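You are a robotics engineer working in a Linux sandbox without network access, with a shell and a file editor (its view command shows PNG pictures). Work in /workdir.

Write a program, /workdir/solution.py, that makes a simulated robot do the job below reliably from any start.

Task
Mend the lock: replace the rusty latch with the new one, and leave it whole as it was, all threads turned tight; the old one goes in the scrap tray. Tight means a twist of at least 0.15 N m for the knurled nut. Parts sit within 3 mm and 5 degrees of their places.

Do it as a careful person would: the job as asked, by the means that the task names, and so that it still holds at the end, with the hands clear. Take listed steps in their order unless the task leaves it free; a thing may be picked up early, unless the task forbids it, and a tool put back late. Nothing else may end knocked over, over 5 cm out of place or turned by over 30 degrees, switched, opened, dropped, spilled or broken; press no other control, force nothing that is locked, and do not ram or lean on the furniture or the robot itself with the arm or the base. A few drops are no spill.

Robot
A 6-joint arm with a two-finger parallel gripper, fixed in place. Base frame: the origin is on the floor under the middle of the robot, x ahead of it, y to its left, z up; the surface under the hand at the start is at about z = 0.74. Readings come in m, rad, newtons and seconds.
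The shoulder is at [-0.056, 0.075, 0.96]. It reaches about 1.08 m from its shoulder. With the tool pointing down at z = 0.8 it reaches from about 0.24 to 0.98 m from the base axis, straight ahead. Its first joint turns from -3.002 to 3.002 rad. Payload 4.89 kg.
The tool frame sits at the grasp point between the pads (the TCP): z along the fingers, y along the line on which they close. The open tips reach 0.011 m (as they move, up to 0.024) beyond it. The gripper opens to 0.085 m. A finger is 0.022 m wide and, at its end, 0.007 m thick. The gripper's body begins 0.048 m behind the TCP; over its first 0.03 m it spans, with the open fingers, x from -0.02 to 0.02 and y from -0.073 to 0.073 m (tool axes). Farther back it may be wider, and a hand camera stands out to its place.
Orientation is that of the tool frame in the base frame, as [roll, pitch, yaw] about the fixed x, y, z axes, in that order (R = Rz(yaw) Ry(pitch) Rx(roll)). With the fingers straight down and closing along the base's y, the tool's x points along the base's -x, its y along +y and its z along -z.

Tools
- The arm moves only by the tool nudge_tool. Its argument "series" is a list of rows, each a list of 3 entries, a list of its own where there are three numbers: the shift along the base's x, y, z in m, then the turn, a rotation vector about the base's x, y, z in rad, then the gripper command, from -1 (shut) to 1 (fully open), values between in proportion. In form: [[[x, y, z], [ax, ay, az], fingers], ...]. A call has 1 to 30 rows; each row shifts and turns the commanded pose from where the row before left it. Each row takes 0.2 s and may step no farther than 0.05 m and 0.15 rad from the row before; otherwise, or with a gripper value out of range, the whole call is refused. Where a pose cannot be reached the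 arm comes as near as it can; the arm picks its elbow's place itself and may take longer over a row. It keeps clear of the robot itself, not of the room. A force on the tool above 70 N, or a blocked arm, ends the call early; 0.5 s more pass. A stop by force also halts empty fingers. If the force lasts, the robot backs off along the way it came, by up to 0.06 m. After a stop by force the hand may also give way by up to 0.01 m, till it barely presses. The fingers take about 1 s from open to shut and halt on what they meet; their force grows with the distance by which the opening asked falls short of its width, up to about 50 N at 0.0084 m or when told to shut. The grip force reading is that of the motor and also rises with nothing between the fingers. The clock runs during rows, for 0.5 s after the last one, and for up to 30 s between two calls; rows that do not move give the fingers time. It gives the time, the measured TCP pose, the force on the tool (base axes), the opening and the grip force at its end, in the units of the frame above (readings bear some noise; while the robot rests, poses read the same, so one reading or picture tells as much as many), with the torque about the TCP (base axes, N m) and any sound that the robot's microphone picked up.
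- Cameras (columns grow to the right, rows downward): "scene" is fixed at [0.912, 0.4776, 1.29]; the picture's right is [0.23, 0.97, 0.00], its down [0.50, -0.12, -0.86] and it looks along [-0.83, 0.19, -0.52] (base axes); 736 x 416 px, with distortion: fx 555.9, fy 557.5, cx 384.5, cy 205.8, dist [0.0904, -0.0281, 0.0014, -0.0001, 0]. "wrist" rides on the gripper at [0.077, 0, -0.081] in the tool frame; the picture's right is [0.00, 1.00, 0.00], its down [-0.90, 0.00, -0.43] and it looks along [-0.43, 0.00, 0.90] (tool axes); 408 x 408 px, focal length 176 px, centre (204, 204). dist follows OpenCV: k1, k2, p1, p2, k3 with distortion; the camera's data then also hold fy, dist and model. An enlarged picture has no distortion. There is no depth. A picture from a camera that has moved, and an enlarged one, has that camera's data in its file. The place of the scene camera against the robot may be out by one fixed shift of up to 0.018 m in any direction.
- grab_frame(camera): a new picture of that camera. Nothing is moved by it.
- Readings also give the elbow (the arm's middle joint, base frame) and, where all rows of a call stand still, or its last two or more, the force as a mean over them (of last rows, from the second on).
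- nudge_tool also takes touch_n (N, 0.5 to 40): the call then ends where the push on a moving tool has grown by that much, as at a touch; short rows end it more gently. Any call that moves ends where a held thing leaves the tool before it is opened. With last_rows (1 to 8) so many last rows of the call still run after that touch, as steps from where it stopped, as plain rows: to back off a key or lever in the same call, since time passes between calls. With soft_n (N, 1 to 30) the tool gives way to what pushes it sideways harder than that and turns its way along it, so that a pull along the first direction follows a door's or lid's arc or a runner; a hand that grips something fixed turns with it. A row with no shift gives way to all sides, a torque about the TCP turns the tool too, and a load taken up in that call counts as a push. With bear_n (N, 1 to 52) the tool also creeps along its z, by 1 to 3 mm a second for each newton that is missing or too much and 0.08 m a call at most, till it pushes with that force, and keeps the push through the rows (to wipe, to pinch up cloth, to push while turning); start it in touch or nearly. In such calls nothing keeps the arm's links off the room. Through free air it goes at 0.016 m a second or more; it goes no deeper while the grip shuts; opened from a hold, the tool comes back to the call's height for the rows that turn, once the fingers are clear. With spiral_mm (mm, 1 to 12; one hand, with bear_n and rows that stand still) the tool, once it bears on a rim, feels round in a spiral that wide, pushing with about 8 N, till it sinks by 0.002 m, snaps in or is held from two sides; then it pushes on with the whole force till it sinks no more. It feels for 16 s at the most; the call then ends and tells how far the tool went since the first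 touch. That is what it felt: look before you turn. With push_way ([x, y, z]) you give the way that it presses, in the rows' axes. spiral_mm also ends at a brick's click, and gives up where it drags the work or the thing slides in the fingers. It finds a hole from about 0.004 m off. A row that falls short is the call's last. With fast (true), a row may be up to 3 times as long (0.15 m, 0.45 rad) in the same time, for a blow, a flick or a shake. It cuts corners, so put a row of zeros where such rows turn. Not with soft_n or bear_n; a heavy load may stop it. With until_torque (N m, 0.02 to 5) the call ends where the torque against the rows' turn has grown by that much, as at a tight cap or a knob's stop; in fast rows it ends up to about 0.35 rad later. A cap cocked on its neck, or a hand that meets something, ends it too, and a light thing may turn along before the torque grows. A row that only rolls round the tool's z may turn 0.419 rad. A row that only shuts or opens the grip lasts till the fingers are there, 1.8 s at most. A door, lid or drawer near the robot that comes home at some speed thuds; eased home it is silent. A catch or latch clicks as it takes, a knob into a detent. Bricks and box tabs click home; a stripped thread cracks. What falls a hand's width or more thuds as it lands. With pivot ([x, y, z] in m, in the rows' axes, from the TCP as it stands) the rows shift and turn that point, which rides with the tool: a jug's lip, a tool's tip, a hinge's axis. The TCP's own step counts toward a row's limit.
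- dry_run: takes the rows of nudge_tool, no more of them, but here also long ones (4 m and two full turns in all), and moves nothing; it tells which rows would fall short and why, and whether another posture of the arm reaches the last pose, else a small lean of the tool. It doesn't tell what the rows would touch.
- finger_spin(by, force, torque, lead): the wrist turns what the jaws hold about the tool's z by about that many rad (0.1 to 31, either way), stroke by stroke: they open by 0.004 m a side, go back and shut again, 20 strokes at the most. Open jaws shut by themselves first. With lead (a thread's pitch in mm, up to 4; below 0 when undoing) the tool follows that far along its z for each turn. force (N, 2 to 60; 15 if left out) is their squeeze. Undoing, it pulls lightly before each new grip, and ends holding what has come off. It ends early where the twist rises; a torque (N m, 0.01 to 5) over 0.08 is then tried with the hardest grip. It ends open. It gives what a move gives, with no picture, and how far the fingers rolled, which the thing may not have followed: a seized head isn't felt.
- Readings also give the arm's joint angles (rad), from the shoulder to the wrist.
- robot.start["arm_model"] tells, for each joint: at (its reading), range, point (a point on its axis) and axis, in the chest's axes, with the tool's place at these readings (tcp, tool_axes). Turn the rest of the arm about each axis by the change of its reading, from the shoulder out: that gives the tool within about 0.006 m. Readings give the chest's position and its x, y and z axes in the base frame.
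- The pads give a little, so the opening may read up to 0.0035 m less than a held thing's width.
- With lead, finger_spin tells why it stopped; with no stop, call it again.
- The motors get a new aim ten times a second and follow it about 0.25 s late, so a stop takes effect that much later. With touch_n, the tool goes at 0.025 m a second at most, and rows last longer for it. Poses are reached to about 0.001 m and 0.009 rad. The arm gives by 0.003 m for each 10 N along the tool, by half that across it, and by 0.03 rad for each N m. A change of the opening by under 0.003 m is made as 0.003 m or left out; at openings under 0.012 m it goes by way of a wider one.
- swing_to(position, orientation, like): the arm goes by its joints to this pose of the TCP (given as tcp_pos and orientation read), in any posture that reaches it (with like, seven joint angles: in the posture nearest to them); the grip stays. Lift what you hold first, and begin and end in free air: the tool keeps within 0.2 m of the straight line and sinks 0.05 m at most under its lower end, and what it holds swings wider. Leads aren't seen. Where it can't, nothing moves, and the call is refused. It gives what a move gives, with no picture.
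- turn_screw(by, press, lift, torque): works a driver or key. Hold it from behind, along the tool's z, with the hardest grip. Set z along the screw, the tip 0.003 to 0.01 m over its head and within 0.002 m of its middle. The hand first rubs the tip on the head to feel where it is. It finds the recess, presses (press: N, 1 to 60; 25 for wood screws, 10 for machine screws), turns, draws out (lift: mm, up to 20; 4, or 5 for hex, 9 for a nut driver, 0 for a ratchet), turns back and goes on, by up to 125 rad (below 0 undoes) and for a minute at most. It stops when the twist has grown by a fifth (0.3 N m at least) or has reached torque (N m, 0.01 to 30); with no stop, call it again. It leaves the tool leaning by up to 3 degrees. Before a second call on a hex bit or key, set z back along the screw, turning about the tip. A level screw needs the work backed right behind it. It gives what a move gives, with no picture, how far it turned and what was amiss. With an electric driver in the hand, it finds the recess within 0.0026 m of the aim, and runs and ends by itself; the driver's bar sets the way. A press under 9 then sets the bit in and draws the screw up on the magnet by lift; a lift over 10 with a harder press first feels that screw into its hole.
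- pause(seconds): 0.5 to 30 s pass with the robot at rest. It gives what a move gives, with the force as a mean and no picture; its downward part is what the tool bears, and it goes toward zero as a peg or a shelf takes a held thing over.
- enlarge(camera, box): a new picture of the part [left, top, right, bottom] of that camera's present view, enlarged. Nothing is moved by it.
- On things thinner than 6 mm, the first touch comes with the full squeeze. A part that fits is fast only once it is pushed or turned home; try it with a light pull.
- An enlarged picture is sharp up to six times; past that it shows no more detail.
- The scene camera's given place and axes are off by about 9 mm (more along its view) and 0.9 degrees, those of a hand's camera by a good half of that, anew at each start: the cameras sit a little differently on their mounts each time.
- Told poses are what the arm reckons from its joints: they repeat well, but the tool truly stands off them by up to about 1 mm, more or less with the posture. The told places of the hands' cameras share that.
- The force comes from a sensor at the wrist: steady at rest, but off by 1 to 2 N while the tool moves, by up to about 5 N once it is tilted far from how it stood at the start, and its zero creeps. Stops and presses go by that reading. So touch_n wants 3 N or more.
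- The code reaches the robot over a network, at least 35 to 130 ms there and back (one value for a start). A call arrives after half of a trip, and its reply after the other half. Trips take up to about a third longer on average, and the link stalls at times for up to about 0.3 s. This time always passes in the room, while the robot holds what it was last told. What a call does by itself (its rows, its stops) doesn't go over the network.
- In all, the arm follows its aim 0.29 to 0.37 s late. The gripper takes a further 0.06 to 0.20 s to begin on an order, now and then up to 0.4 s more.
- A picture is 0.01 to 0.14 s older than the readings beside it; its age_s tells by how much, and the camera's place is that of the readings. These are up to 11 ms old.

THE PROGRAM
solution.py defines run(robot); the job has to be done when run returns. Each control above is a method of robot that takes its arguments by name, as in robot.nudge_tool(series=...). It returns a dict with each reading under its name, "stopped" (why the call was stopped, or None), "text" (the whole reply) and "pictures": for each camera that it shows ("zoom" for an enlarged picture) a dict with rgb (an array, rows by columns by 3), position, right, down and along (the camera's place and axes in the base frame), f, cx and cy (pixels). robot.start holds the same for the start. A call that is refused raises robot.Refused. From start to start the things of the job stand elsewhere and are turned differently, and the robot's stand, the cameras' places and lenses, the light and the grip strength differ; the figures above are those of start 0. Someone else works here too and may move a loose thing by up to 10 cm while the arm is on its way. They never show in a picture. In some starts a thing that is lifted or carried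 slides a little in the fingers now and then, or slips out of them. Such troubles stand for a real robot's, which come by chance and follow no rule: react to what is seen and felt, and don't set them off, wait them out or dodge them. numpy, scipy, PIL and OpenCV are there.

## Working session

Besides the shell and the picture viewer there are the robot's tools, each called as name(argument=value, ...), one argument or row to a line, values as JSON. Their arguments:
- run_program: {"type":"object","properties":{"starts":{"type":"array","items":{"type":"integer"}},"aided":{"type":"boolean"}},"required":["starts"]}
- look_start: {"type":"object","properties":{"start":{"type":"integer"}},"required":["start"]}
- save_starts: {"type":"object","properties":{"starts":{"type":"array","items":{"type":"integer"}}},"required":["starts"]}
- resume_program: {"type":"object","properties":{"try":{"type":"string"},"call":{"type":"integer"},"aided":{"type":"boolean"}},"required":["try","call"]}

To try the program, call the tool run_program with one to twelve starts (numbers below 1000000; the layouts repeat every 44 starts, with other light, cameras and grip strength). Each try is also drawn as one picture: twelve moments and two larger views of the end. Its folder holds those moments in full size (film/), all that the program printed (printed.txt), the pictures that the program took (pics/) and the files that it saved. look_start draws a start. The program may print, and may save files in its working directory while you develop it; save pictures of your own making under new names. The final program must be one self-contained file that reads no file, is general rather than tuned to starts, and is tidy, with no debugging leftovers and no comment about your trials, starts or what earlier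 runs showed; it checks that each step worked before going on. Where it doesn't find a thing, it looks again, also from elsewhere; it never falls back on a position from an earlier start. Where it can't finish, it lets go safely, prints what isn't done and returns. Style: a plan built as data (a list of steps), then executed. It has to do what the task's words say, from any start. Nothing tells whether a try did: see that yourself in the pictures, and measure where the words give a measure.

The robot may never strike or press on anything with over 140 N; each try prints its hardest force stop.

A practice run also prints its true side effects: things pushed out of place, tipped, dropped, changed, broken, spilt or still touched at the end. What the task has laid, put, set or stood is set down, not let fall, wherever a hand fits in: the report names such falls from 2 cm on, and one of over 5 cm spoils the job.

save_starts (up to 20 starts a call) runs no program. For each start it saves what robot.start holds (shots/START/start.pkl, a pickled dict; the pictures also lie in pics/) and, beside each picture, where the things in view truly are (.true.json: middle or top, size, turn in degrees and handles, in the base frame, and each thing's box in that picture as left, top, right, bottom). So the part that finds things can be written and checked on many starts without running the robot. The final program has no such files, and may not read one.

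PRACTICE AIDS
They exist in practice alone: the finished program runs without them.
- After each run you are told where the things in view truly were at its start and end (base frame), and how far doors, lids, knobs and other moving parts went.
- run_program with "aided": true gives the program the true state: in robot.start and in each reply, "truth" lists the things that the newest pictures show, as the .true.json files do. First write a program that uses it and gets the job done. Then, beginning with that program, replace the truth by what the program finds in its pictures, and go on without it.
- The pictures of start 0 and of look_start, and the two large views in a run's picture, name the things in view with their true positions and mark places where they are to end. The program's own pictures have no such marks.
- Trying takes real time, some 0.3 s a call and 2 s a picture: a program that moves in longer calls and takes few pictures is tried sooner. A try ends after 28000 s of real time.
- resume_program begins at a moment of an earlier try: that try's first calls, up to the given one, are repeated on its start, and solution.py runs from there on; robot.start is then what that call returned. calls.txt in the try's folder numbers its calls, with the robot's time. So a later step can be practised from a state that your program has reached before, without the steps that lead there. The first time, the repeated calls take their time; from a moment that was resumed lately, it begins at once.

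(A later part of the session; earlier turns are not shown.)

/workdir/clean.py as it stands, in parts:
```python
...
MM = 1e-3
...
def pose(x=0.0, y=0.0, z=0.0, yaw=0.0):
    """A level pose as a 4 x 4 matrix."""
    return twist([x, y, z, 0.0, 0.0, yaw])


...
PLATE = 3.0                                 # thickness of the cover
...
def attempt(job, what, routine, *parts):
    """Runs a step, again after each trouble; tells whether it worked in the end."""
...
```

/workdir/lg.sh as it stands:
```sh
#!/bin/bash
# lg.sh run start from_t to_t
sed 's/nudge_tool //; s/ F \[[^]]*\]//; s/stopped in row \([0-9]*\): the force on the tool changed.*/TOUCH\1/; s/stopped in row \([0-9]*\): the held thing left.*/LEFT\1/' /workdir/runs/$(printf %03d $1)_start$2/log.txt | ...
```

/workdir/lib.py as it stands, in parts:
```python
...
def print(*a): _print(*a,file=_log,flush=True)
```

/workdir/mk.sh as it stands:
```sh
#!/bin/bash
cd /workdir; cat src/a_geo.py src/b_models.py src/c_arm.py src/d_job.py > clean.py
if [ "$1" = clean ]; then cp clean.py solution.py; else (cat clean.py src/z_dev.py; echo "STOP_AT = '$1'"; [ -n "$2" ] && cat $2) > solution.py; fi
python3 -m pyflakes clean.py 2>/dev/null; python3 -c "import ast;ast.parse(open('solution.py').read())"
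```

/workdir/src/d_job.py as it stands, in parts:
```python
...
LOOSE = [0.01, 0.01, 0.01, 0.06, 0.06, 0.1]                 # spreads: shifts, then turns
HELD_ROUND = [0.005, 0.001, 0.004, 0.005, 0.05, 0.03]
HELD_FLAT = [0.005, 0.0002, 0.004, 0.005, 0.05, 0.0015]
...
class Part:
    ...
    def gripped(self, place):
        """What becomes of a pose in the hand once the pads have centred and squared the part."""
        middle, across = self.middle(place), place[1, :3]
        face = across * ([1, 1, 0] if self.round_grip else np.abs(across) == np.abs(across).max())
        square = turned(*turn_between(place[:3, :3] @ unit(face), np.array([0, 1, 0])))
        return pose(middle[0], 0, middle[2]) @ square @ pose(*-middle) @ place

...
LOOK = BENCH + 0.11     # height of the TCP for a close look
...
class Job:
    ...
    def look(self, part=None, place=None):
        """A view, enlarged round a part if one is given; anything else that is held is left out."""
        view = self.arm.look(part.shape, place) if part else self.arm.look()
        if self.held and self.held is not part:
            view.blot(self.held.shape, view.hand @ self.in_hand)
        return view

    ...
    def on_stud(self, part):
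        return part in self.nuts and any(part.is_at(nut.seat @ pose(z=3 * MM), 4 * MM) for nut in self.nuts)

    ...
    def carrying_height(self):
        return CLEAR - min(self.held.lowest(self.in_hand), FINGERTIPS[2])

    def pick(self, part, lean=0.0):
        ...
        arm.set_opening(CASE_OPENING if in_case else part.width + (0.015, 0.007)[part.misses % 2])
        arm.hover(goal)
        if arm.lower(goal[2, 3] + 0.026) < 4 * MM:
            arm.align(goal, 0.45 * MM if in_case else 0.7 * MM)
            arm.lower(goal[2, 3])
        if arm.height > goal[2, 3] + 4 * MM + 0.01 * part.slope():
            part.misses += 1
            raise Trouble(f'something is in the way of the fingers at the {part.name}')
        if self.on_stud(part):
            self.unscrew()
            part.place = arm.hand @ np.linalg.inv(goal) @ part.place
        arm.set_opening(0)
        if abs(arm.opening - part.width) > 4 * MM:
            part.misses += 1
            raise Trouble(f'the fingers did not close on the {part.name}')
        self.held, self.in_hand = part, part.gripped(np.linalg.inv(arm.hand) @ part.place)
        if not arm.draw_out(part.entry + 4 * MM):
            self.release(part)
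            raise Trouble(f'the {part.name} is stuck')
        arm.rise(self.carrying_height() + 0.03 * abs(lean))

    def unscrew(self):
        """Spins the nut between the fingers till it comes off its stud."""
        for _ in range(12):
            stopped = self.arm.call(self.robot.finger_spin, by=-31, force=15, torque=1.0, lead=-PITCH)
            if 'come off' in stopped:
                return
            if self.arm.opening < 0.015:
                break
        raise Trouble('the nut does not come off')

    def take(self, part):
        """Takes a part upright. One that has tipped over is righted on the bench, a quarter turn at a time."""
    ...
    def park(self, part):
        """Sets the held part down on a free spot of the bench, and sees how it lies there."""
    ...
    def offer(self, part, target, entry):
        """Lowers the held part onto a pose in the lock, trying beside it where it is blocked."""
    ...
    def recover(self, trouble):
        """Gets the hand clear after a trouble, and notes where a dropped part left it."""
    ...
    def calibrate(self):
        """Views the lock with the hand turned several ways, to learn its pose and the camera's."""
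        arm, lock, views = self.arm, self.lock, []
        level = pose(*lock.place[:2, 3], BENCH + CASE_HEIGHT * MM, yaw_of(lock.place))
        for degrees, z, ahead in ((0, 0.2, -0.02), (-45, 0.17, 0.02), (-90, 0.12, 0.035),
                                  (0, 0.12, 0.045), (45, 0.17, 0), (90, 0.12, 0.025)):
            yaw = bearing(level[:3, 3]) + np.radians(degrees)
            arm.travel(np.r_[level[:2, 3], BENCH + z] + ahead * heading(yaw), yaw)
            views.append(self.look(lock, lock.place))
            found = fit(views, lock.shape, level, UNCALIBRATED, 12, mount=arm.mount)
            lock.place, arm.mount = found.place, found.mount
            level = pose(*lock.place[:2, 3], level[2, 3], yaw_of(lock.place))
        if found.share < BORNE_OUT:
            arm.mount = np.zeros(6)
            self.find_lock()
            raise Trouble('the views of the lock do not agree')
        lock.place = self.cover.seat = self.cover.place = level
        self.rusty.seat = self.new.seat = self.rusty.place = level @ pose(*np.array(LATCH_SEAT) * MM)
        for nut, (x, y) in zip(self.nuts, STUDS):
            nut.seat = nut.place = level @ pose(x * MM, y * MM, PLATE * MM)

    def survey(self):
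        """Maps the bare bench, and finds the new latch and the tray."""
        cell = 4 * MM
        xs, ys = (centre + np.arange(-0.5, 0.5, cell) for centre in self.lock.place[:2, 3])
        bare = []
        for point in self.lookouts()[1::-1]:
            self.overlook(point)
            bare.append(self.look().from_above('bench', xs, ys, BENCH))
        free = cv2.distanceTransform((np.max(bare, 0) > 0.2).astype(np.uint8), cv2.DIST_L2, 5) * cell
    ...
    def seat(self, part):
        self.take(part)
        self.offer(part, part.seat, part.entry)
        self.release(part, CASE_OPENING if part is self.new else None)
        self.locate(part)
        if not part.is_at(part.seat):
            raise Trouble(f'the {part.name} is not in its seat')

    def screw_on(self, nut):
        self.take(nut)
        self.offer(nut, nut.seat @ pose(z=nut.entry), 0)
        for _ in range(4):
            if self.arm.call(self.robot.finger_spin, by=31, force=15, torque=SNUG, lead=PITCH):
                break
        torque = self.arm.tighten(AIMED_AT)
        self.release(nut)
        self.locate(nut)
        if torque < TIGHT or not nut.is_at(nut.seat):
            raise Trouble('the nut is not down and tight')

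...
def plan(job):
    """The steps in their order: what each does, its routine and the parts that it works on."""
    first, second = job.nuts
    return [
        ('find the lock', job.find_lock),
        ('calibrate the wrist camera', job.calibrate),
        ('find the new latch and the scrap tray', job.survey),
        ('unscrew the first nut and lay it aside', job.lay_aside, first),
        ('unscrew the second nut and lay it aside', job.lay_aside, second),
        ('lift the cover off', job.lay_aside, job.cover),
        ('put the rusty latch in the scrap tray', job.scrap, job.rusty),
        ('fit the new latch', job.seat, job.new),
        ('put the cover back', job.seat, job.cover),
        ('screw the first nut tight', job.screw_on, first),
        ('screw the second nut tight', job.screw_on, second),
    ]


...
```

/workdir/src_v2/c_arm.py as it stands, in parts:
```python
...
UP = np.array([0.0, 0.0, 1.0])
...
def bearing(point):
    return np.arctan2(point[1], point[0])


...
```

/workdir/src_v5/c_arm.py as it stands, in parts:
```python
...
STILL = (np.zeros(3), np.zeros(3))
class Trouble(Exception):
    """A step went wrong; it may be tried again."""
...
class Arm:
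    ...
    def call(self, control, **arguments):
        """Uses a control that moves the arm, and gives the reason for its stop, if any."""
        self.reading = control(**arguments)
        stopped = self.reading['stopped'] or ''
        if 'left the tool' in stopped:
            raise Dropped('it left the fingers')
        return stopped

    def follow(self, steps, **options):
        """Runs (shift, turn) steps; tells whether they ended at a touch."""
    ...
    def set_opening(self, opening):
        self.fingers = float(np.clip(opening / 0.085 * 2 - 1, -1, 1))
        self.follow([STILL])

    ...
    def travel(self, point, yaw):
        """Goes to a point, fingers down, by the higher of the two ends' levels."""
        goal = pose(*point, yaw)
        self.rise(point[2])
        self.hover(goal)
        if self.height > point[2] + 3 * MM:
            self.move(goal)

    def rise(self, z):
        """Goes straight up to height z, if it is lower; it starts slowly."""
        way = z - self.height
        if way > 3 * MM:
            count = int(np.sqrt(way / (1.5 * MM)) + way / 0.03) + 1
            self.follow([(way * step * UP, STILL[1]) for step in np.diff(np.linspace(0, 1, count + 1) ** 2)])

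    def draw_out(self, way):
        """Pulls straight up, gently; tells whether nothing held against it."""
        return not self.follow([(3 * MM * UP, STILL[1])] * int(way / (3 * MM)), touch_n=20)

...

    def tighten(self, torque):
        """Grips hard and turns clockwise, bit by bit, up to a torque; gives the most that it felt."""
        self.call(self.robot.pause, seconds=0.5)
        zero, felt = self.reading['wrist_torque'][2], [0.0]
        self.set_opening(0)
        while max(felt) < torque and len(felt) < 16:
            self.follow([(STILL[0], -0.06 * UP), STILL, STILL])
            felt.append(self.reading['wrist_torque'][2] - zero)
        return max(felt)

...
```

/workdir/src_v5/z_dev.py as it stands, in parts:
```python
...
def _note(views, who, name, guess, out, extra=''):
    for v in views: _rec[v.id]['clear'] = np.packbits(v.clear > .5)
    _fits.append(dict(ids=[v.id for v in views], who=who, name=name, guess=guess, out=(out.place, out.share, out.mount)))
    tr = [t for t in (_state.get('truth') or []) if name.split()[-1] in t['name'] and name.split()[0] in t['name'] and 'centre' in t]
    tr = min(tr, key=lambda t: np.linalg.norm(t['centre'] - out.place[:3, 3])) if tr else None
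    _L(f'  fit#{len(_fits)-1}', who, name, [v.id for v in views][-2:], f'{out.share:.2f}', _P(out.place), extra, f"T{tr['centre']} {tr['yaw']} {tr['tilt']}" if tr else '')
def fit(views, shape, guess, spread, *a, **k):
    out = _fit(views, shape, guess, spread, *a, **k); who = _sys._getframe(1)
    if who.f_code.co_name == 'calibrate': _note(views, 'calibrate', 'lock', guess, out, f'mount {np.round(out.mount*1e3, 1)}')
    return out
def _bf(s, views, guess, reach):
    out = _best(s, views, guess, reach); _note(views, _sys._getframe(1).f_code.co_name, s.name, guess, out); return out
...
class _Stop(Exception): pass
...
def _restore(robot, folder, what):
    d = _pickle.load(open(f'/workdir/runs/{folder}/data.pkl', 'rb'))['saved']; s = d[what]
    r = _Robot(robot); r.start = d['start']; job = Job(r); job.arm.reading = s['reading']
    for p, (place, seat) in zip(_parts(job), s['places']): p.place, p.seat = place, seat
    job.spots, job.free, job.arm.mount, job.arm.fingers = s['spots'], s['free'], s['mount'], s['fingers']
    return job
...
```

```bash
cd /workdir; python3 - <<'E'
p='src/c_arm.py'; s=open(p).read()
s=s.replace("""        if 'left the tool' in stopped:
""","""        if 'left the tool' in stopped or 'shut on nothing' in stopped:
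""")
s=s.replace("""    def tighten(self, torque):
""","""    def start_thread(self):
        \"\"\"Turns the held nut a little on its stud; tells whether it then holds against a light pull.\"\"\"
        self.follow([(STILL[0], -0.12 * UP)] * 5 + [STILL], bear_n=3)
        return self.follow([(MM * UP, STILL[1])] * 7, touch_n=6)

    def tighten(self, torque):
""")
open(p,'w').write(s)
p='src/d_job.py'; s=open(p).read()
s=s.replace("""HELD_ROUND = [""","""SEATED = [0.001, 0.001, 0.0001, 0.001, 0.001, 0.001]
HELD_ROUND = [""",1)
s=s.replace("""            nut.seat = nut.place = level @ pose(x * MM, y * MM, PLATE * MM)
""","""            nut.seat = nut.place = level @ pose(x * MM, y * MM, PLATE * MM)

    def note_studs(self):
        \"\"\"Measures each nut's seat with the arm standing as it will to put the nut back.\"\"\"
        for nut in self.nuts:
            self.arm.travel(np.r_[nut.seat[:2, 3], LOOK], bearing(nut.seat[:3, 3]))
            found = fit([self.look(nut, nut.seat)], nut.shape, nut.seat, SEATED, 2)
            if found.share > nut.proof:
                nut.seat = nut.place = found.place
""")
s=s.replace("""        ('find the new latch and the scrap tray', job.survey),
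""","""        ('note where the studs stand', job.note_studs),
        ('find the new latch and the scrap tray', job.survey),
""")
s=s.replace("""        self.offer(nut, nut.seat @ pose(z=nut.entry), 0)
""","""        self.offer(nut, nut.seat @ pose(z=nut.entry), 0)
        if not self.arm.start_thread():
            nut.blocks += 1
            raise Trouble('the thread has not caught')
""")
open(p,'w').write(s)
p='src/z_dev.py'; s=open(p).read()
s=s.replace("""    return out
def _bf(""","""    if who.f_code.co_name == 'note_studs': _note(views, 'note_studs', 'nut', guess, out, f'shift {np.round((out.place - guess)[:3, 3]*1e3, 2)}')
    return out
def _bf(""")
open(p,'w').write(s)
E
cat > d8.py <<'E'
def scenario(robot):
    job = _restore(robot, '043_start107', 'screw the first nut tight'); nut = job.nuts[0]; arm = job.arm
    base = nut.seat.copy()
    for x, y in ((0.6, -0.6), (0, 0), (1.6, -0.6), (-0.6, -0.6), (0.6, 0.6), (0.6, -1.8), (1.6, -1.6)):
        nut.seat = pose(x * MM, y * MM) @ base; nut.blocks = 0; out = []
        job.take(nut)
        for k in range(10):
            job.offer(nut, nut.seat @ pose(z=nut.entry), 0)
            z = (arm.hand @ job.in_hand)[2, 3]
            ok = arm.start_thread(); out.append((round(z * 1e3, 1), round(job.in_hand[0, 3] * 1e3, 1), ok))
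            if ok: break
            nut.blocks += 1; job.recover(Trouble('not caught'))
        print(x, y, [tuple(map(float, o)) for o in out])
        for _ in range(8):
            arm.follow([(STILL[0], 0.15 * UP)] * 5 + [STILL])
            if not arm.follow([(MM * UP, STILL[1])] * 7, touch_n=6): break
        else: print('not freed'); raise _Stop()
        arm.rise(job.carrying_height()); job.park(nut)
E
./mk.sh '' d8.py
```

```text
(no output)
```

resume_program(
  try="043_start107",
  call=227,
  aided=true,
)

```text
start 107: the program ran to its end; ended at 1140 s after 273 calls; force stops 0; side effects: none; picture: runs/050_start107/film.png
truly, at the start (base frame, m): new latch middle [0.189, 0.648, 0.748], turned -34.0 degrees; lock cover middle [0.505, 0.75, 0.794], turned 0.0 degrees; knurled nut middle [0.458, 0.722, 0.791], turned 0.0 degrees; knurled nut middle [0.549, 0.747, 0.791], turned 0.0 degrees; rusty latch middle [0.526, 0.769, 0.769], turned 0.0 degrees; scrap tray top [0.297, 0.788, 0.744], turned 152.0 degrees
truly, at the end (base frame, m): new latch middle [0.526, 0.769, 0.769], turned 0.0 degrees; lock cover middle [0.505, 0.751, 0.794], turned 0.0 degrees; knurled nut middle [0.382, 0.659, 0.746], turned 174.0 degrees; knurled nut middle [0.341, 0.581, 0.746], turned -32.0 degrees; rusty latch middle [0.297, 0.791, 0.752], turned 152.0 degrees; scrap tray top [0.297, 0.788, 0.744], turned 152.0 degrees; scrap tray middle [0.297, 0.788, 0.751], turned 152.0 degrees; shank middle [0.703, 0.74, 0.779], turned 0.0 degrees; leaflet middle [0.385, 1.037, 0.873], turned -7.0 degrees; parts board middle [0.755, 0.79, 0.767], turned 0.0 degrees; leather sole middle [0.755, 0.849, 0.779], turned 0.0 degrees; cork filler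 middle [0.809, 0.741, 0.762], turned 0.0 degrees
0.6 -0.6 [(790.7, -0.6, 1.0)]
0 0 [(790.1, -0.3, 1.0)]
1.6 -0.6 [(790.7, -0.8, 1.0)]
-0.6 -0.6 [(792.1, -0.1, 1.0)]
0.6 0.6 [(790.1, 0.4, 1.0)]
0.6 -1.8 [(790.7, -0.8, 1.0)]
1.6 -1.6 [(791.3, -0.6, 1.0)]
```

```bash
cd /workdir; sed -i 's/for x, y in ((0.6, -0.6).*$/for x, y in ((2.4, -0.6), (-1.2, -0.6), (0.6, 1.2), (0.6, -2.6), (-1.2, 0.9)):/' d8.py; cat >> d8.py <<'E'
    nut.seat = pose(-1.0 * MM, 0.7 * MM) @ base; nut.blocks = 0
    for n in job.nuts: print(attempt(job, 'screw', job.screw_on, n))
    attempt(job, 'clear', job.withdraw)
E
./mk.sh '' d8.py
```

```text
(no output)
```

resume_program(
  try="043_start107",
  call=227,
  aided=true,
)

```text
start 107: the program ran to its end; ended at 1470 s after 292 calls; force stops 0; side effects: none; picture: runs/051_start107/film.png
truly, at the start (base frame, m): new latch middle [0.189, 0.648, 0.748], turned -34.0 degrees; lock cover middle [0.505, 0.75, 0.794], turned 0.0 degrees; knurled nut middle [0.458, 0.722, 0.791], turned 0.0 degrees; knurled nut middle [0.549, 0.747, 0.791], turned 0.0 degrees; rusty latch middle [0.526, 0.769, 0.769], turned 0.0 degrees; scrap tray top [0.297, 0.788, 0.744], turned 152.0 degrees
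truly, at the end (base frame, m): new latch middle [0.526, 0.769, 0.769], turned 0.0 degrees; lock cover middle [0.505, 0.751, 0.794], turned 0.0 degrees; knurled nut middle [0.458, 0.722, 0.791], turned 133.0 degrees; knurled nut middle [0.549, 0.747, 0.791], turned -11.0 degrees; rusty latch middle [0.297, 0.791, 0.752], turned 152.0 degrees; scrap tray top [0.297, 0.788, 0.744], turned 152.0 degrees; shank middle [0.703, 0.74, 0.779], turned 0.0 degrees; leather sole middle [0.755, 0.849, 0.779], turned 0.0 degrees; parts board middle [0.755, 0.79, 0.767], turned 0.0 degrees; cork filler middle [0.809, 0.741, 0.762], turned 0.0 degrees; scrap tray middle [0.297, 0.788, 0.751], turned 152.0 degrees; leaflet middle [0.385, 1.037, 0.873], turned -7.0 degrees; toe plate middle [0.869, 0.741, 0.762], turned 0.0 degrees
2.4 -0.6 [(791.5, -0.7, 0.0), (792.4, -0.2, 1.0)]
-1.2 -0.6 [(790.7, -0.7, 1.0)]
0.6 1.2 [(791.3, -0.9, 1.0)]
0.6 -2.6 [(790.5, 0.2, 1.0)]
-1.2 0.9 [(790.0, -0.7, 1.0)]
True
True
```

```bash
cd /workdir; ./lg.sh 51 107 | tail -32 | cut -c1-160; ./mk.sh
```

```text
1047.5 align 2 [-0.7, 0.7, 4.0] [0.4, -0.0, 3.6]
1050.8 215 [379.7 657.3 767.2] w 0.0361 
1053.5 217 [379.6 657.6 776.4] w 0.0216 
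1058.1 fit#22 inspect nut [56] 0.94 (456.4 721.8 811.1 | 0.6 -0.5 -169.2) hand (-0.2 -0.2 -26.3 | 0.8 -0.7 132.9) T[0.457, 0.723, 0.817] 103.0 0
1061.9 222 [456.9 723.7 820.9] w 0.0216 
1064.5 align 3 [-0.5, -0.3, 2.5] [-0.5, -0.1, -6.3]
1066.4 228 [458. 721.9 816.8] w 0.0216 TOUCH6
1070.3 230 [458. 721.9 816.7] w 0.0216 TOUCH7
1135.1 231 finger_spin [457.9 721.6 815.8] w 0.0319 ['fingers rolled: 17.802']
1198.3 232 finger_spin [457.9 722.5 815.8] w 0.0319 ['fingers rolled: 15.708']
1223.3 233 finger_spin [458.3 721.7 815.7] w 0.0323 the twist at the wrist rose to the torque asked for ['fingers rolled: 2.217']
1224.4 234 pause [458.3 721.7 815.7] w 0.0323 
1239.6 tighten 0.34 [0.07, 0.21, 0.17, 0.09, 0.09, 0.06, 0.0, 0.08, 0.19, 0.27, 0.34] grip 44.3
1252.9 fit#23 locate nut [60, 61] 0.95 (457.8 721.3 785.8 | -0.0 0.7 81.1) T[0.458, 0.722, 0.791] 133.0 0
1252.9 STEP screw call 253 cpu 8
1257.2 fit#24 locate nut [62, 63] 1.00 (340.3 580.6 741.2 | 1.7 -0.4 148.6) T[0.341, 0.581, 0.746] -32.0 0
1264.8 260 [340.8 581.2 793.1] w 0.0361 
1264.8 align 1 [-0.4, -0.2, 6.1] [-0.4, -0.2, 6.1]
1267.9 262 [340.7 580.9 767.3] w 0.0361 
1270.9 264 [340.5 581. 776.5] w 0.022 
1276.8 fit#25 inspect nut [65] 0.92 (549.0 745.1 811.7 | 1.6 -0.0 143.0) hand (-0.4 -0.2 -26.2 | 1.4 0.0 89.2) T[0.55, 0.746, 0.817] -38.0 0
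1280.7 269 [549.2 747.9 819.6] w 0.022 
1283.2 align 3 [0.1, -0.8, 5.9] [0.2, 0.0, -2.5]
1285.0 275 [549.4 747.2 816.9] w 0.022 TOUCH5
1289.2 277 [549.5 747. 816.9] w 0.022 TOUCH7
1353.7 278 finger_spin [548.7 747. 815.1] w 0.0328 ['fingers rolled: 17.802']
1418.2 279 finger_spin [549.5 748.2 812.3] w 0.0328 ['fingers rolled: 15.708']
1452.4 280 finger_spin [548.7 747. 812.4] w 0.0332 the twist at the wrist rose to the torque asked for ['fingers rolled: 3.159']
1453.5 281 pause [548.7 747. 812.4] w 0.0332 
1456.2 tighten 0.29 [0.01, 0.26] grip 43.8
1465.3 fit#26 locate nut [69, 70] 0.98 (548.9 745.7 786.0 | 0.8 -0.1 147.8) T[0.549, 0.747, 0.791] -11.0 0
1465.3 STEP clear call 291 cpu 9
```

run_program(
  starts=[112,113,114,115,116,117,118,119,120,121,122,123],
  aided=false,
)

```text
start 112: the program ran to its end; ended at 1164 s after 319 calls; force stops 0; side effects: none; picture: runs/052_start112/film.png
truly, at the start (base frame, m): new latch middle [0.056, 0.667, 0.748], turned 135.0 degrees; lock cover middle [0.405, 0.65, 0.794], turned 0.0 degrees; knurled nut middle [0.358, 0.622, 0.791], turned 0.0 degrees; knurled nut middle [0.449, 0.647, 0.791], turned 0.0 degrees; rusty latch middle [0.426, 0.669, 0.769], turned 0.0 degrees; scrap tray top [0.257, 0.548, 0.744], turned -17.0 degrees; scrap tray middle [0.257, 0.548, 0.751], turned -17.0 degrees
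truly, at the end (base frame, m): new latch middle [0.426, 0.669, 0.769], turned 0.0 degrees; lock cover middle [0.405, 0.65, 0.794], turned 0.0 degrees; knurled nut middle [0.358, 0.622, 0.791], turned 167.0 degrees; knurled nut middle [0.449, 0.647, 0.791], turned 157.0 degrees; rusty latch middle [0.258, 0.547, 0.752], turned -16.0 degrees; scrap tray top [0.257, 0.548, 0.744], turned -17.0 degrees; shank middle [0.603, 0.64, 0.779], turned 0.0 degrees; leather sole middle [0.655, 0.749, 0.779], turned 0.0 degrees; parts board middle [0.655, 0.69, 0.767], turned 0.0 degrees; scrap tray middle [0.257, 0.548, 0.751], turned -17.0 degrees; cork filler middle [0.709, 0.641, 0.762], turned 0.0 degrees; leaflet middle [0.289, 0.926, 0.873], turned 0.0 degrees; toe plate middle [0.769, 0.641, 0.762], turned 0.0 degrees
The lock is mended and the rusty latch is in the scrap tray.

start 113: the program ran to its end; ended at 1482 s after 537 calls; force stops 0; side effects: none; picture: runs/052_start113/film.png
truly, at the start (base frame, m): new latch middle [0.18, 0.583, 0.748], turned 121.0 degrees; lock cover middle [0.455, 0.75, 0.794], turned 0.0 degrees; knurled nut middle [0.408, 0.722, 0.791], turned 0.0 degrees; knurled nut middle [0.499, 0.747, 0.791], turned 0.0 degrees; rusty latch middle [0.476, 0.769, 0.769], turned 0.0 degrees; scrap tray top [0.289, 0.8, 0.744], turned 81.0 degrees
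truly, at the end (base frame, m): new latch middle [0.477, 0.769, 0.769], turned 0.0 degrees; lock cover middle [0.455, 0.75, 0.794], turned 0.0 degrees; knurled nut middle [0.408, 0.722, 0.791], turned 173.0 degrees; knurled nut middle [0.499, 0.747, 0.791], turned 1.0 degrees; rusty latch middle [0.29, 0.8, 0.752], turned 81.0 degrees; scrap tray top [0.289, 0.8, 0.744], turned 81.0 degrees; shank middle [0.653, 0.74, 0.779], turned 0.0 degrees; leather sole middle [0.705, 0.849, 0.779], turned 0.0 degrees; parts board middle [0.705, 0.79, 0.767], turned 0.0 degrees; scrap tray middle [0.289, 0.8, 0.751], turned 81.0 degrees; cork filler middle [0.759, 0.741, 0.762], turned 0.0 degrees; toe plate middle [0.819, 0.741, 0.762], turned 0.0 degrees
Trouble while trying to unscrew the first nut and lay it aside: it left the fingers
Trouble while trying to fit the new latch: it left the fingers
Trouble while trying to screw the first nut tight: it left the fingers
Trouble while trying to screw the first nut tight: the fingers did not close on the nut
The lock is mended and the rusty latch is in the scrap tray.

start 114: the program ran to its end; ended at 1153 s after 325 calls; force stops 0; side effects: none; picture: runs/052_start114/film.png
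truly, at the start (base frame, m): new latch middle [0.119, 0.666, 0.748], turned 101.0 degrees; lock cover middle [0.405, 0.8, 0.794], turned 0.0 degrees; knurled nut middle [0.358, 0.772, 0.791], turned 0.0 degrees; knurled nut middle [0.449, 0.797, 0.791], turned 0.0 degrees; rusty latch middle [0.426, 0.819, 0.769], turned 0.0 degrees; scrap tray top [0.166, 0.843, 0.744], turned 121.0 degrees
truly, at the end (base frame, m): new latch middle [0.426, 0.819, 0.769], turned 0.0 degrees; lock cover middle [0.405, 0.801, 0.794], turned 0.0 degrees; knurled nut middle [0.358, 0.772, 0.791], turned 5.0 degrees; knurled nut middle [0.449, 0.797, 0.791], turned 158.0 degrees; rusty latch middle [0.165, 0.848, 0.752], turned 121.0 degrees; scrap tray top [0.166, 0.843, 0.744], turned 121.0 degrees; shank middle [0.603, 0.79, 0.779], turned 0.0 degrees; leather sole middle [0.655, 0.899, 0.779], turned 0.0 degrees; parts board middle [0.655, 0.84, 0.767], turned 0.0 degrees; cork filler middle [0.709, 0.791, 0.762], turned 0.0 degrees; leaflet middle [0.323, 1.081, 0.873], turned 2.0 degrees; scrap tray middle [0.166, 0.843, 0.751], turned 121.0 degrees; toe plate middle [0.769, 0.791, 0.762], turned 0.0 degrees
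The lock is mended and the rusty latch is in the scrap tray.

start 115: the program ran to its end; ended at 1186 s after 319 calls; force stops 0; side effects: none; picture: runs/052_start115/film.png
truly, at the start (base frame, m): new latch middle [0.255, 0.502, 0.748], turned -1.0 degrees; lock cover middle [0.405, 0.65, 0.794], turned 0.0 degrees; knurled nut middle [0.358, 0.622, 0.791], turned 0.0 degrees; knurled nut middle [0.449, 0.647, 0.791], turned 0.0 degrees; rusty latch middle [0.426, 0.669, 0.769], turned 0.0 degrees; scrap tray top [0.197, 0.716, 0.744], turned -122.0 degrees; scrap tray middle [0.197, 0.716, 0.751], turned -122.0 degrees
truly, at the end (base frame, m): new latch middle [0.426, 0.669, 0.769], turned 0.0 degrees; lock cover middle [0.405, 0.65, 0.794], turned 0.0 degrees; knurled nut middle [0.358, 0.622, 0.791], turned 175.0 degrees; knurled nut middle [0.449, 0.647, 0.791], turned 144.0 degrees; rusty latch middle [0.2, 0.717, 0.752], turned 58.0 degrees; scrap tray top [0.197, 0.716, 0.744], turned -122.0 degrees; shank middle [0.603, 0.64, 0.779], turned 0.0 degrees; leather sole middle [0.655, 0.749, 0.779], turned 0.0 degrees; parts board middle [0.655, 0.69, 0.767], turned 0.0 degrees; cork filler middle [0.709, 0.641, 0.762], turned 0.0 degrees; scrap tray middle [0.197, 0.716, 0.751], turned -122.0 degrees; leaflet middle [0.212, 0.925, 0.873], turned -1.0 degrees; toe plate middle [0.769, 0.641, 0.762], turned 0.0 degrees
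The lock is mended and the rusty latch is in the scrap tray.

start 116: the program ran to its end; ended at 1171 s after 344 calls; force stops 0; side effects: none; picture: runs/052_start116/film.png
truly, at the start (base frame, m): new latch middle [0.276, 0.486, 0.748], turned 72.0 degrees; lock cover middle [0.455, 0.7, 0.794], turned 0.0 degrees; knurled nut middle [0.408, 0.672, 0.791], turned 0.0 degrees; knurled nut middle [0.499, 0.697, 0.791], turned 0.0 degrees; rusty latch middle [0.476, 0.719, 0.769], turned 0.0 degrees; scrap tray top [0.149, 0.714, 0.744], turned -175.0 degrees; scrap tray middle [0.149, 0.714, 0.751], turned -175.0 degrees
truly, at the end (base frame, m): new latch middle [0.476, 0.719, 0.769], turned 0.0 degrees; lock cover middle [0.454, 0.7, 0.794], turned 0.0 degrees; knurled nut middle [0.408, 0.672, 0.791], turned 165.0 degrees; knurled nut middle [0.499, 0.697, 0.791], turned -26.0 degrees; rusty latch middle [0.151, 0.715, 0.752], turned 5.0 degrees; scrap tray top [0.149, 0.714, 0.744], turned -175.0 degrees; shank middle [0.653, 0.69, 0.779], turned 0.0 degrees; leather sole middle [0.705, 0.799, 0.779], turned 0.0 degrees; parts board middle [0.705, 0.74, 0.767], turned 0.0 degrees; cork filler middle [0.759, 0.691, 0.762], turned 0.0 degrees; leaflet middle [0.315, 0.98, 0.873], turned 2.0 degrees; toe plate middle [0.819, 0.691, 0.762], turned 0.0 degrees
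Trouble while trying to put the rusty latch in the scrap tray: it left the fingers
The lock is mended and the rusty latch is in the scrap tray.

start 117: the program ran to its end; ended at 1114 s after 316 calls; force stops 0; side effects: none; picture: runs/052_start117/film.png
truly, at the start (base frame, m): new latch middle [0.28, 0.793, 0.748], turned 17.0 degrees; lock cover middle [0.455, 0.8, 0.794], turned 0.0 degrees; knurled nut middle [0.408, 0.772, 0.791], turned 0.0 degrees; knurled nut middle [0.499, 0.797, 0.791], turned 0.0 degrees; rusty latch middle [0.476, 0.819, 0.769], turned 0.0 degrees; scrap tray top [0.11, 0.835, 0.744], turned 0.0 degrees
truly, at the end (base frame, m): new latch middle [0.476, 0.819, 0.769], turned 0.0 degrees; lock cover middle [0.455, 0.8, 0.794], turned 0.0 degrees; knurled nut middle [0.408, 0.772, 0.791], turned -8.0 degrees; knurled nut middle [0.499, 0.797, 0.791], turned 153.0 degrees; rusty latch middle [0.11, 0.835, 0.752], turned 1.0 degrees; scrap tray top [0.11, 0.835, 0.744], turned 0.0 degrees; shank middle [0.653, 0.79, 0.779], turned 0.0 degrees; leather sole middle [0.705, 0.899, 0.779], turned 0.0 degrees; parts board middle [0.705, 0.84, 0.767], turned 0.0 degrees; cork filler middle [0.759, 0.791, 0.762], turned 0.0 degrees; toe plate middle [0.819, 0.791, 0.762], turned 0.0 degrees; leaflet middle [0.198, 1.068, 0.873], turned -5.0 degrees; scrap tray middle [0.11, 0.835, 0.751], turned 0.0 degrees
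The lock is mended and the rusty latch is in the scrap tray.

start 118: the program ran to its end; ended at 1145 s after 350 calls; force stops 0; side effects: none; picture: runs/052_start118/film.png
truly, at the start (base frame, m): new latch middle [0.198, 0.712, 0.748], turned -143.0 degrees; lock cover middle [0.505, 0.7, 0.794], turned 0.0 degrees; knurled nut middle [0.458, 0.672, 0.791], turned 0.0 degrees; knurled nut middle [0.549, 0.697, 0.791], turned 0.0 degrees; rusty latch middle [0.526, 0.719, 0.769], turned 0.0 degrees; scrap tray top [0.358, 0.582, 0.744], turned 98.0 degrees; scrap tray middle [0.358, 0.582, 0.751], turned 98.0 degrees
truly, at the end (base frame, m): new latch middle [0.526, 0.719, 0.769], turned 0.0 degrees; lock cover middle [0.505, 0.7, 0.794], turned 0.0 degrees; knurled nut middle [0.458, 0.672, 0.791], turned 12.0 degrees; knurled nut middle [0.549, 0.697, 0.791], turned -9.0 degrees; rusty latch middle [0.359, 0.584, 0.752], turned 99.0 degrees; scrap tray top [0.358, 0.582, 0.744], turned 98.0 degrees; shank middle [0.703, 0.69, 0.779], turned 0.0 degrees; leather sole middle [0.755, 0.799, 0.779], turned 0.0 degrees; parts board middle [0.755, 0.74, 0.767], turned 0.0 degrees; scrap tray middle [0.358, 0.582, 0.751], turned 98.0 degrees; cork filler middle [0.809, 0.691, 0.762], turned 0.0 degrees; toe plate middle [0.869, 0.691, 0.762], turned 0.0 degrees; leaflet middle [0.241, 0.918, 0.873], turned -4.0 degrees
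The lock is mended and the rusty latch is in the scrap tray.

start 119: the program ran to its end; ended at 1204 s after 356 calls; force stops 0; side effects: none; picture: runs/052_start119/film.png
truly, at the start (base frame, m): new latch middle [0.135, 0.436, 0.748], turned 58.0 degrees; lock cover middle [0.505, 0.65, 0.794], turned 0.0 degrees; knurled nut middle [0.458, 0.622, 0.791], turned 0.0 degrees; knurled nut middle [0.549, 0.647, 0.791], turned 0.0 degrees; rusty latch middle [0.526, 0.669, 0.769], turned 0.0 degrees; scrap tray top [0.257, 0.669, 0.744], turned -5.0 degrees; scrap tray middle [0.257, 0.669, 0.751], turned -5.0 degrees
truly, at the end (base frame, m): new latch middle [0.525, 0.669, 0.769], turned 0.0 degrees; lock cover middle [0.505, 0.65, 0.794], turned 0.0 degrees; knurled nut middle [0.458, 0.622, 0.791], turned -175.0 degrees; knurled nut middle [0.549, 0.647, 0.791], turned 1.0 degrees; rusty latch middle [0.256, 0.67, 0.752], turned -4.0 degrees; scrap tray top [0.257, 0.669, 0.744], turned -5.0 degrees; shank middle [0.703, 0.64, 0.779], turned 0.0 degrees; leather sole middle [0.755, 0.749, 0.779], turned 0.0 degrees; parts board middle [0.755, 0.69, 0.767], turned 0.0 degrees; cork filler middle [0.809, 0.641, 0.762], turned 0.0 degrees; scrap tray middle [0.257, 0.669, 0.751], turned -5.0 degrees; leaflet middle [0.312, 0.925, 0.873], turned -7.0 degrees; toe plate middle [0.869, 0.641, 0.762], turned 0.0 degrees
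Trouble while trying to put the cover back: the fingers did not close on the cover
The lock is mended and the rusty latch is in the scrap tray.

start 120: the program ran to its end; ended at 1447 s after 347 calls; force stops 0; side effects: none; picture: runs/052_start120/film.png
truly, at the start (base frame, m): new latch middle [0.261, 0.504, 0.748], turned 118.0 degrees; lock cover middle [0.405, 0.65, 0.794], turned 0.0 degrees; knurled nut middle [0.358, 0.622, 0.791], turned 0.0 degrees; knurled nut middle [0.449, 0.647, 0.791], turned 0.0 degrees; rusty latch middle [0.426, 0.669, 0.769], turned 0.0 degrees; scrap tray top [0.106, 0.681, 0.744], turned 38.0 degrees
truly, at the end (base frame, m): new latch middle [0.426, 0.669, 0.769], turned 0.0 degrees; lock cover middle [0.404, 0.651, 0.794], turned 0.0 degrees; knurled nut middle [0.358, 0.622, 0.791], turned -43.0 degrees; knurled nut middle [0.449, 0.647, 0.791], turned 169.0 degrees; rusty latch middle [0.111, 0.681, 0.752], turned 38.0 degrees; scrap tray top [0.106, 0.681, 0.744], turned 38.0 degrees; shank middle [0.603, 0.64, 0.779], turned 0.0 degrees; leather sole middle [0.655, 0.749, 0.779], turned 0.0 degrees; parts board middle [0.655, 0.69, 0.767], turned 0.0 degrees; cork filler middle [0.709, 0.641, 0.762], turned 0.0 degrees; toe plate middle [0.769, 0.641, 0.762], turned 0.0 degrees
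Trouble while trying to unscrew the first nut and lay it aside: it left the fingers
The lock is mended and the rusty latch is in the scrap tray.

start 121: the program ran to its end; ended at 1203 s after 343 calls; force stops 0; side effects: none; picture: runs/052_start121/film.png
truly, at the start (base frame, m): new latch middle [0.18, 0.703, 0.748], turned 80.0 degrees; lock cover middle [0.405, 0.8, 0.794], turned 0.0 degrees; knurled nut middle [0.358, 0.772, 0.791], turned 0.0 degrees; knurled nut middle [0.449, 0.797, 0.791], turned 0.0 degrees; rusty latch middle [0.426, 0.819, 0.769], turned 0.0 degrees; scrap tray top [0.049, 0.687, 0.744], turned 120.0 degrees; scrap tray middle [0.049, 0.687, 0.751], turned 120.0 degrees
truly, at the end (base frame, m): new latch middle [0.426, 0.819, 0.769], turned 0.0 degrees; lock cover middle [0.404, 0.801, 0.794], turned 0.0 degrees; knurled nut middle [0.358, 0.772, 0.791], turned 11.0 degrees; knurled nut middle [0.449, 0.797, 0.791], turned 161.0 degrees; shank middle [0.603, 0.79, 0.779], turned 0.0 degrees; leather sole middle [0.655, 0.899, 0.779], turned 0.0 degrees; parts board middle [0.655, 0.84, 0.767], turned 0.0 degrees; cork filler middle [0.709, 0.791, 0.762], turned 0.0 degrees; toe plate middle [0.769, 0.791, 0.762], turned 0.0 degrees; leaflet middle [0.164, 1.065, 0.873], turned 3.0 degrees
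Trouble while trying to unscrew the first nut and lay it aside: it left the fingers
The lock is mended and the rusty latch is in the scrap tray.

start 122: the program ran to its end; ended at 1145 s after 308 calls; force stops 0; side effects: none; picture: runs/052_start122/film.png
truly, at the start (base frame, m): new latch middle [0.415, 0.485, 0.748], turned 11.0 degrees; lock cover middle [0.711, 0.209, 0.794], turned -45.0 degrees; knurled nut middle [0.658, 0.222, 0.791], turned -45.0 degrees; knurled nut middle [0.74, 0.175, 0.791], turned -45.0 degrees; rusty latch middle [0.739, 0.208, 0.769], turned -45.0 degrees; scrap tray top [0.497, 0.214, 0.744], turned -161.0 degrees; scrap tray middle [0.497, 0.214, 0.751], turned -161.0 degrees; shank middle [0.843, 0.062, 0.779], turned -45.0 degrees; leaflet middle [0.711, 0.494, 0.873], turned -48.0 degrees
truly, at the end (base frame, m): new latch middle [0.739, 0.207, 0.769], turned -45.0 degrees; lock cover middle [0.711, 0.209, 0.794], turned -45.0 degrees; knurled nut middle [0.658, 0.222, 0.791], turned 129.0 degrees; knurled nut middle [0.74, 0.175, 0.791], turned 105.0 degrees; rusty latch middle [0.5, 0.214, 0.752], turned 19.0 degrees; scrap tray top [0.497, 0.214, 0.744], turned -161.0 degrees; shank middle [0.843, 0.062, 0.779], turned -45.0 degrees; leather sole middle [0.957, 0.102, 0.779], turned -45.0 degrees; parts board middle [0.916, 0.06, 0.767], turned -45.0 degrees; cork filler middle [0.919, -0.012, 0.762], turned -45.0 degrees; leaflet middle [0.711, 0.494, 0.873], turned -48.0 degrees; scrap tray middle [0.497, 0.214, 0.751], turned -161.0 degrees; toe plate middle [0.961, -0.055, 0.762], turned -45.0 degrees
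The lock is mended and the rusty latch is in the scrap tray.

start 123: the program ran to its end; ended at 1165 s after 336 calls; force stops 0; side effects: none; picture: runs/052_start123/film.png
truly, at the start (base frame, m): new latch middle [0.179, 0.85, 0.748], turned 173.0 degrees; lock cover middle [0.405, 0.8, 0.794], turned 0.0 degrees; knurled nut middle [0.358, 0.772, 0.791], turned 0.0 degrees; knurled nut middle [0.449, 0.797, 0.791], turned 0.0 degrees; rusty latch middle [0.426, 0.819, 0.769], turned 0.0 degrees; scrap tray top [0.019, 0.698, 0.744], turned -150.0 degrees; scrap tray middle [0.019, 0.698, 0.751], turned -150.0 degrees
truly, at the end (base frame, m): new latch middle [0.426, 0.819, 0.769], turned 0.0 degrees; lock cover middle [0.405, 0.8, 0.794], turned 0.0 degrees; knurled nut middle [0.358, 0.772, 0.791], turned -9.0 degrees; knurled nut middle [0.449, 0.797, 0.791], turned -18.0 degrees; rusty latch middle [0.024, 0.698, 0.752], turned 30.0 degrees; scrap tray top [0.019, 0.698, 0.744], turned -150.0 degrees; shank middle [0.603, 0.79, 0.779], turned 0.0 degrees; leather sole middle [0.655, 0.899, 0.779], turned 0.0 degrees; parts board middle [0.655, 0.84, 0.767], turned 0.0 degrees; cork filler middle [0.709, 0.791, 0.762], turned 0.0 degrees; toe plate middle [0.769, 0.791, 0.762], turned 0.0 degrees; leaflet middle [0.186, 1.041, 0.873], turned -10.0 degrees
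The lock is mended and the rusty latch is in the scrap tray.
```

```bash
cd /workdir; grep -h note_studs runs/052_start1*/log.txt | sed 's/.*\] \([01]\.[0-9]*\) .*shift/\1/' | tr '\n' ';'; echo; echo == 120; ./lg.sh 52 120 80 640 | grep -v search | cut -c1-160 | head -42; echo == 113;  ./lg.sh 52 113 | grep -v search | awk '/STEP screw the first/{f=1} f' | cut -c1-150 | head -48
```

```text
0.98 [0.03 0.21 0.  ] ;0.96 [0.11 0.33 0.  ] ;0.97 [0.08 0.1  0.  ] ;0.93 [0.01 0.41 0.  ] ;0.91 [0.27 0.05 0.  ] ;0.98 [-0.03  0.33 -0.  ] ;0.95 [0.17 0.3  0.  ] ;0.94 [0.23 0.4  0.  ] ;0.94 [ 0.23 -0.01  0.  ] ;0.96 [ 0.05  0.17 -0.  ] ;0.92 [-0.1   0.52  0.01] ;0.98 [-0.21 -0.19 -0.01] ;0.88 [-0.01 -0.14  0.  ] ;0.93 [-0.2  -0.31 -0.  ] ;0.92 [ 0.33 -0.21  0.  ] ;0.93 [0.17 0.29 0.  ] ;0.91 [ 0.68 -0.25  0.  ] ;0.94 [0.27 0.3  0.  ] ;0.89 [ 0.55 -0.14  0.  ] ;0.93 [0.3  0.38 0.  ] ;1.00 [0.05 0.15 0.  ] ;1.00 [ 0.22  0.23 -0.  ] ;0.86 [0.27 0.35 0.01] ;0.93 [0.04 0.41 0.  ] ;
== 120
82.0 54 [358.4 621.5 838.6] w 0.036 
82.0 align 1 [-0.6, -0.1, 1.0] [-0.6, -0.1, 1.0]
85.2 56 [358.5 621.4 812.5] w 0.036 
152.4 57 finger_spin [357.8 622. 813.8] w 0.0328 ['fingers rolled: -15.01']
215.0 58 finger_spin [358.3 622.2 815.9] w 0.032 ['fingers rolled: -12.566']
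274.8 59 finger_spin [357.8 621.9 823.7] w 0.0208 it has come off its thread and is still held ['fingers rolled: -12.566']
277.0 61 [357.8 621.8 832.8] w 0.0 LEFT3
277.0 TROUBLE it left the fingers
279.6 62 pause [357.7 621.7 832.6] w 0.0 
293.2 fit#15 locate nut [23, 24] 0.25 (358.1 621.4 736.3 | -0.2 -0.1 139.2) 
298.6 fit#16 spot nut [26] 0.96 (357.4 620.8 792.3 | -0.3 0.0 -0.0) 
300.4 fit#17 confirm nut [26, 27] 0.93 (357.5 620.9 791.4 | -1.2 0.4 0.0) 
305.2 fit#18 locate nut [28, 29] 0.95 (358.2 621.1 790.7 | -0.8 -0.2 -0.0) 
310.4 85 [358. 621.2 843.2] w 0.0365 
310.4 align 1 [-0.2, 0.3, 0.6] [-0.2, 0.3, 0.6]
313.7 87 [358.4 621.5 817.3] w 0.0365 
386.9 88 finger_spin [358.3 621.8 818.8] w 0.032 ['fingers rolled: -15.01']
452.6 89 finger_spin [358.3 621.8 819.3] w 0.032 ['fingers rolled: -12.566']
518.5 90 finger_spin [358.7 621.8 820.2] w 0.032 ['fingers rolled: -12.566']
577.6 91 finger_spin [358.1 621.9 826.4] w 0.022 it has come off its thread and is still held ['fingers rolled: -9.425']
579.8 93 [357.9 622. 835.2] w 0.0215 
582.7 fit#19 inspect nut [31] 1.00 (331.7 413.8 806.6 | -1.0 0.7 140.8) hand (-2.3 -0.0 -28.8 | -1.3 0.7 -60.1) 
588.8 97 [328.1 413.6 771.8] w 0.0215 TOUCH21
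590.1 98 [328.1 413.6 771.8] w 0.0215 TOUCH3
606.5 fit#20 locate nut [32, 33] 0.98 (327.3 413.4 739.8 | 1.3 -0.5 141.0) 
606.5 STEP unscrew the second nut and lay it aside call 107 cpu 12
612.1 fit#21 locate nut [34, 35] 0.93 (449.3 647.0 784.9 | -0.1 0.1 -0.2) 
617.4 114 [449.3 647.1 837.2] w 0.0365 
617.4 align 1 [-0.5, -0.0, -3.1] [-0.5, -0.0, -3.1]
620.5 116 [449.5 647.6 810.6] w 0.0365 
== 113
811.7 STEP screw the first nut tight call 318 cpu 20
816.4 fit#45 locate nut [97, 98] 0.86 (468.3 561.4 753.9 | 179.5 1.8 50.0) 
823.9 325 [468.1 561.1 792.1] w 0.036 
823.9 align 1 [-0.3, 0.2, 2.8] [-0.3, 0.2, 2.8]
827.2 327 [467.9 561.2 765.5] w 0.036 
830.1 329 [468. 561. 775.4] w 0.0221 
837.6 fit#46 inspect nut [100] 0.76 (429.0 521.8 823.2 | -179.9 -0.1 -39.4) hand (0.1 -0.1 -11.7 | 180.0 0.2 0.1) 
844.3 334 [428.2 521.8 765.3] w 0.0221 TOUCH25
857.5 fit#47 locate nut [101, 102] 0.86 (429.0 521.1 753.8 | 178.7 -0.3 -39.5) 
860.6 fit#48 locate nut [103, 104] 0.85 (429.2 521.2 753.8 | 178.3 -0.1 -39.5) 
871.8 349 [434.9 515.4 793.7] w 0.0356 
871.8 align 1 [0.5, 0.3, -2.1] [0.5, 0.3, -2.1]
874.7 351 [435. 515.5 768.8] w 0.0356 
877.5 353 [435.1 515.5 777.7] w 0.0221 
885.8 fit#49 inspect nut [106] 0.73 (396.7 550.6 827.6 | 179.6 -30.3 -37.5) hand (-0.6 -0.1 -17.8 | 179.9 -30.1 179.8) 
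898.1 359 [394.3 551.1 764. ] w 0.0221 TOUCH27
912.7 fit#50 locate nut [107, 108] 0.92 (404.3 543.1 751.0 | 90.7 -1.9 52.4) 
916.3 fit#51 locate nut [109, 110] 0.92 (404.3 543.4 750.7 | 90.8 -1.9 52.1) 
923.6 374 [410.5 538.5 795.8] w 0.037 
923.6 align 1 [-0.2, 0.3, -2.6] [-0.2, 0.3, -2.6]
926.8 376 [410.6 538.4 768.3] w 0.037 
929.6 378 [410.4 538.6 777.5] w 0.0221 
933.4 fit#52 inspect nut [112] 0.93 (382.4 566.7 821.7 | 90.7 -1.8 54.2) hand (8.9 -0.0 -17.8 | 90.6 -1.8 -89.9) 
945.5 383 [389.9 561.7 764. ] w 0.0221 TOUCH25
960.3 fit#53 locate nut [113, 114] 1.00 (395.1 557.0 740.0 | -1.3 -0.3 55.8) 
967.4 fit#54 locate nut [115, 116] 1.00 (394.7 556.7 740.4 | -0.1 1.6 55.8) 
974.8 398 [394.7 556.9 793.4] w 0.0363 
974.8 align 1 [-0.3, 0.1, 2.5] [-0.3, 0.1, 2.5]
978.0 400 [395.1 557.6 766.8] w 0.0363 
981.0 402 [394.7 557.2 775.1] w 0.0208 
985.4 404 [404.7 703.6 838.6] w 0.0 LEFT7
985.4 TROUBLE it left the fingers
987.9 405 pause [404.8 703.6 838.3] w 0.0 
995.9 fit#55 locate nut [118, 119] 0.15 (407.0 708.7 753.2 | 89.5 0.0 0.8) 
1002.0 fit#56 spot nut [121] 1.00 (392.4 634.1 739.7 | 0.6 0.4 0.0) 
1003.9 fit#57 confirm nut [121, 122] 1.00 (392.3 634.0 739.2 | 0.3 0.4 0.0) 
1008.5 fit#58 locate nut [123, 124] 1.00 (392.4 634.2 739.8 | 0.2 0.4 0.0) 
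1016.2 427 [392.5 634.8 791.7] w 0.0363 
1016.2 align 1 [-0.5, -0.2, 0.1] [-0.5, -0.2, 0.1]
1019.2 429 [392.7 634.6 766.4] w 0.0363 
1020.7 TROUBLE the fingers did not close on the nut
1032.0 fit#59 locate nut [126, 127] 0.00 (393.2 634.6 739.7 | 0.0 0.4 0.0) 
1039.6 fit#60 spot nut [129] 1.00 (373.7 559.8 739.4 | 0.1 -0.1 0.0) 
1041.4 fit#61 confirm nut [129, 130] 1.00 (373.9 559.9 740.4 | 0.4 -0.4 0.0) 
1048.1 fit#62 locate nut [131, 132] 0.98 (374.2 559.6 740.2 | -0.6 -1.3 0.0) 
1056.1 452 [373.7 560.4 792.2] w 0.0277 
1056.1 align 1 [-0.3, -0.4, -1.1] [-0.3, -0.4, -1.1]
1059.0 454 [373.7 559.8 765.7] w 0.0277 
```

```bash
cd /workdir; python3 - <<'E'
p='src/c_arm.py'; s=open(p).read()
old=s[s.index("    def start_thread(self):"):s.index("    def tighten(self, torque):")]
s=s.replace(old,'''    def holds_fast(self):
        """Tells whether what the fingers grip holds against a light pull."""
        return self.follow([(MM * UP, STILL[1])] * 7, touch_n=6)

    def start_thread(self):
        """Presses the held nut lightly on its stud and turns it a little; tells whether it has caught."""
        self.follow([(STILL[0], -0.12 * UP)] * 5 + [STILL], bear_n=3)
        return self.holds_fast()

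''')
open(p,'w').write(s)
p='src/d_job.py'; s=open(p).read()
old=s[s.index("        if self.on_stud(part):\n            self.unscrew()"):s.index("        if not arm.draw_out(part.entry")]
s=s.replace(old,'''        arm.set_opening(0)
        if abs(arm.opening - part.width) > 4 * MM:
            part.misses += 1
            raise Trouble(f'the fingers did not close on the {part.name}')
        self.in_hand = part.gripped(np.linalg.inv(arm.hand) @ part.place)
        if self.on_stud(part) and arm.holds_fast():
            self.unscrew()
        self.held = part
''')
s=s.replace("""            if 'come off' in stopped:
                return
""","""            if 'come off' in stopped:
                return self.arm.set_opening(0)
""")
open(p,'w').write(s)
E
./mk.sh; grep -n "def pick" -A45 src/d_job.py
```

```text
277:    def pick(self, part, lean=0.0):
278-        """Takes a part as it lies, unscrewing it if need be, and lifts it."""
279-        if self.held is part:
280-            return
281-        arm = self.arm
282-        self.locate(part)
283-        goal = self.grasp(part, lean)
284-        in_case = not part.round_grip and part.is_at(part.seat, 6 * MM)
285-        if in_case:
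286-            goal[:3, 3] -= 0.7 * MM * self.lock.place[:3, 1]
287-        arm.set_opening(CASE_OPENING if in_case else part.width + (0.015, 0.007)[part.misses % 2])
288-        arm.hover(goal)
289-        if arm.lower(goal[2, 3] + 0.026) < 4 * MM:
290-            arm.align(goal, 0.45 * MM if in_case else 0.7 * MM)
291-            arm.lower(goal[2, 3])
292-        if arm.height > goal[2, 3] + 4 * MM + 0.01 * part.slope():
293-            part.misses += 1
294-            raise Trouble(f'something is in the way of the fingers at the {part.name}')
295-        arm.set_opening(0)
296-        if abs(arm.opening - part.width) > 4 * MM:
297-            part.misses += 1
298-            raise Trouble(f'the fingers did not close on the {part.name}')
299-        self.in_hand = part.gripped(np.linalg.inv(arm.hand) @ part.place)
300-        if self.on_stud(part) and arm.holds_fast():
301-            self.unscrew()
302-        self.held = part
303-        if not arm.draw_out(part.entry + 4 * MM):
304-            self.release(part)
305-            raise Trouble(f'the {part.name} is stuck')
306-        arm.rise(self.carrying_height() + 0.03 * abs(lean))
307-
308-    def unscrew(self):
309-        """Spins the nut between the fingers till it comes off its stud."""
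310-        for _ in range(12):
311-            stopped = self.arm.call(self.robot.finger_spin, by=-31, force=15, torque=1.0, lead=-PITCH)
312-            if 'come off' in stopped:
313-                return self.arm.set_opening(0)
314-            if self.arm.opening < 0.015:
315-                break
316-        raise Trouble('the nut does not come off')
317-
318-    def take(self, part):
319-        """Takes a part upright. One that has tipped over is righted on the bench, a quarter turn at a time."""
320-        lean = 0.0
321-        for _ in range(6):
322-            self.pick(part, lean)
```

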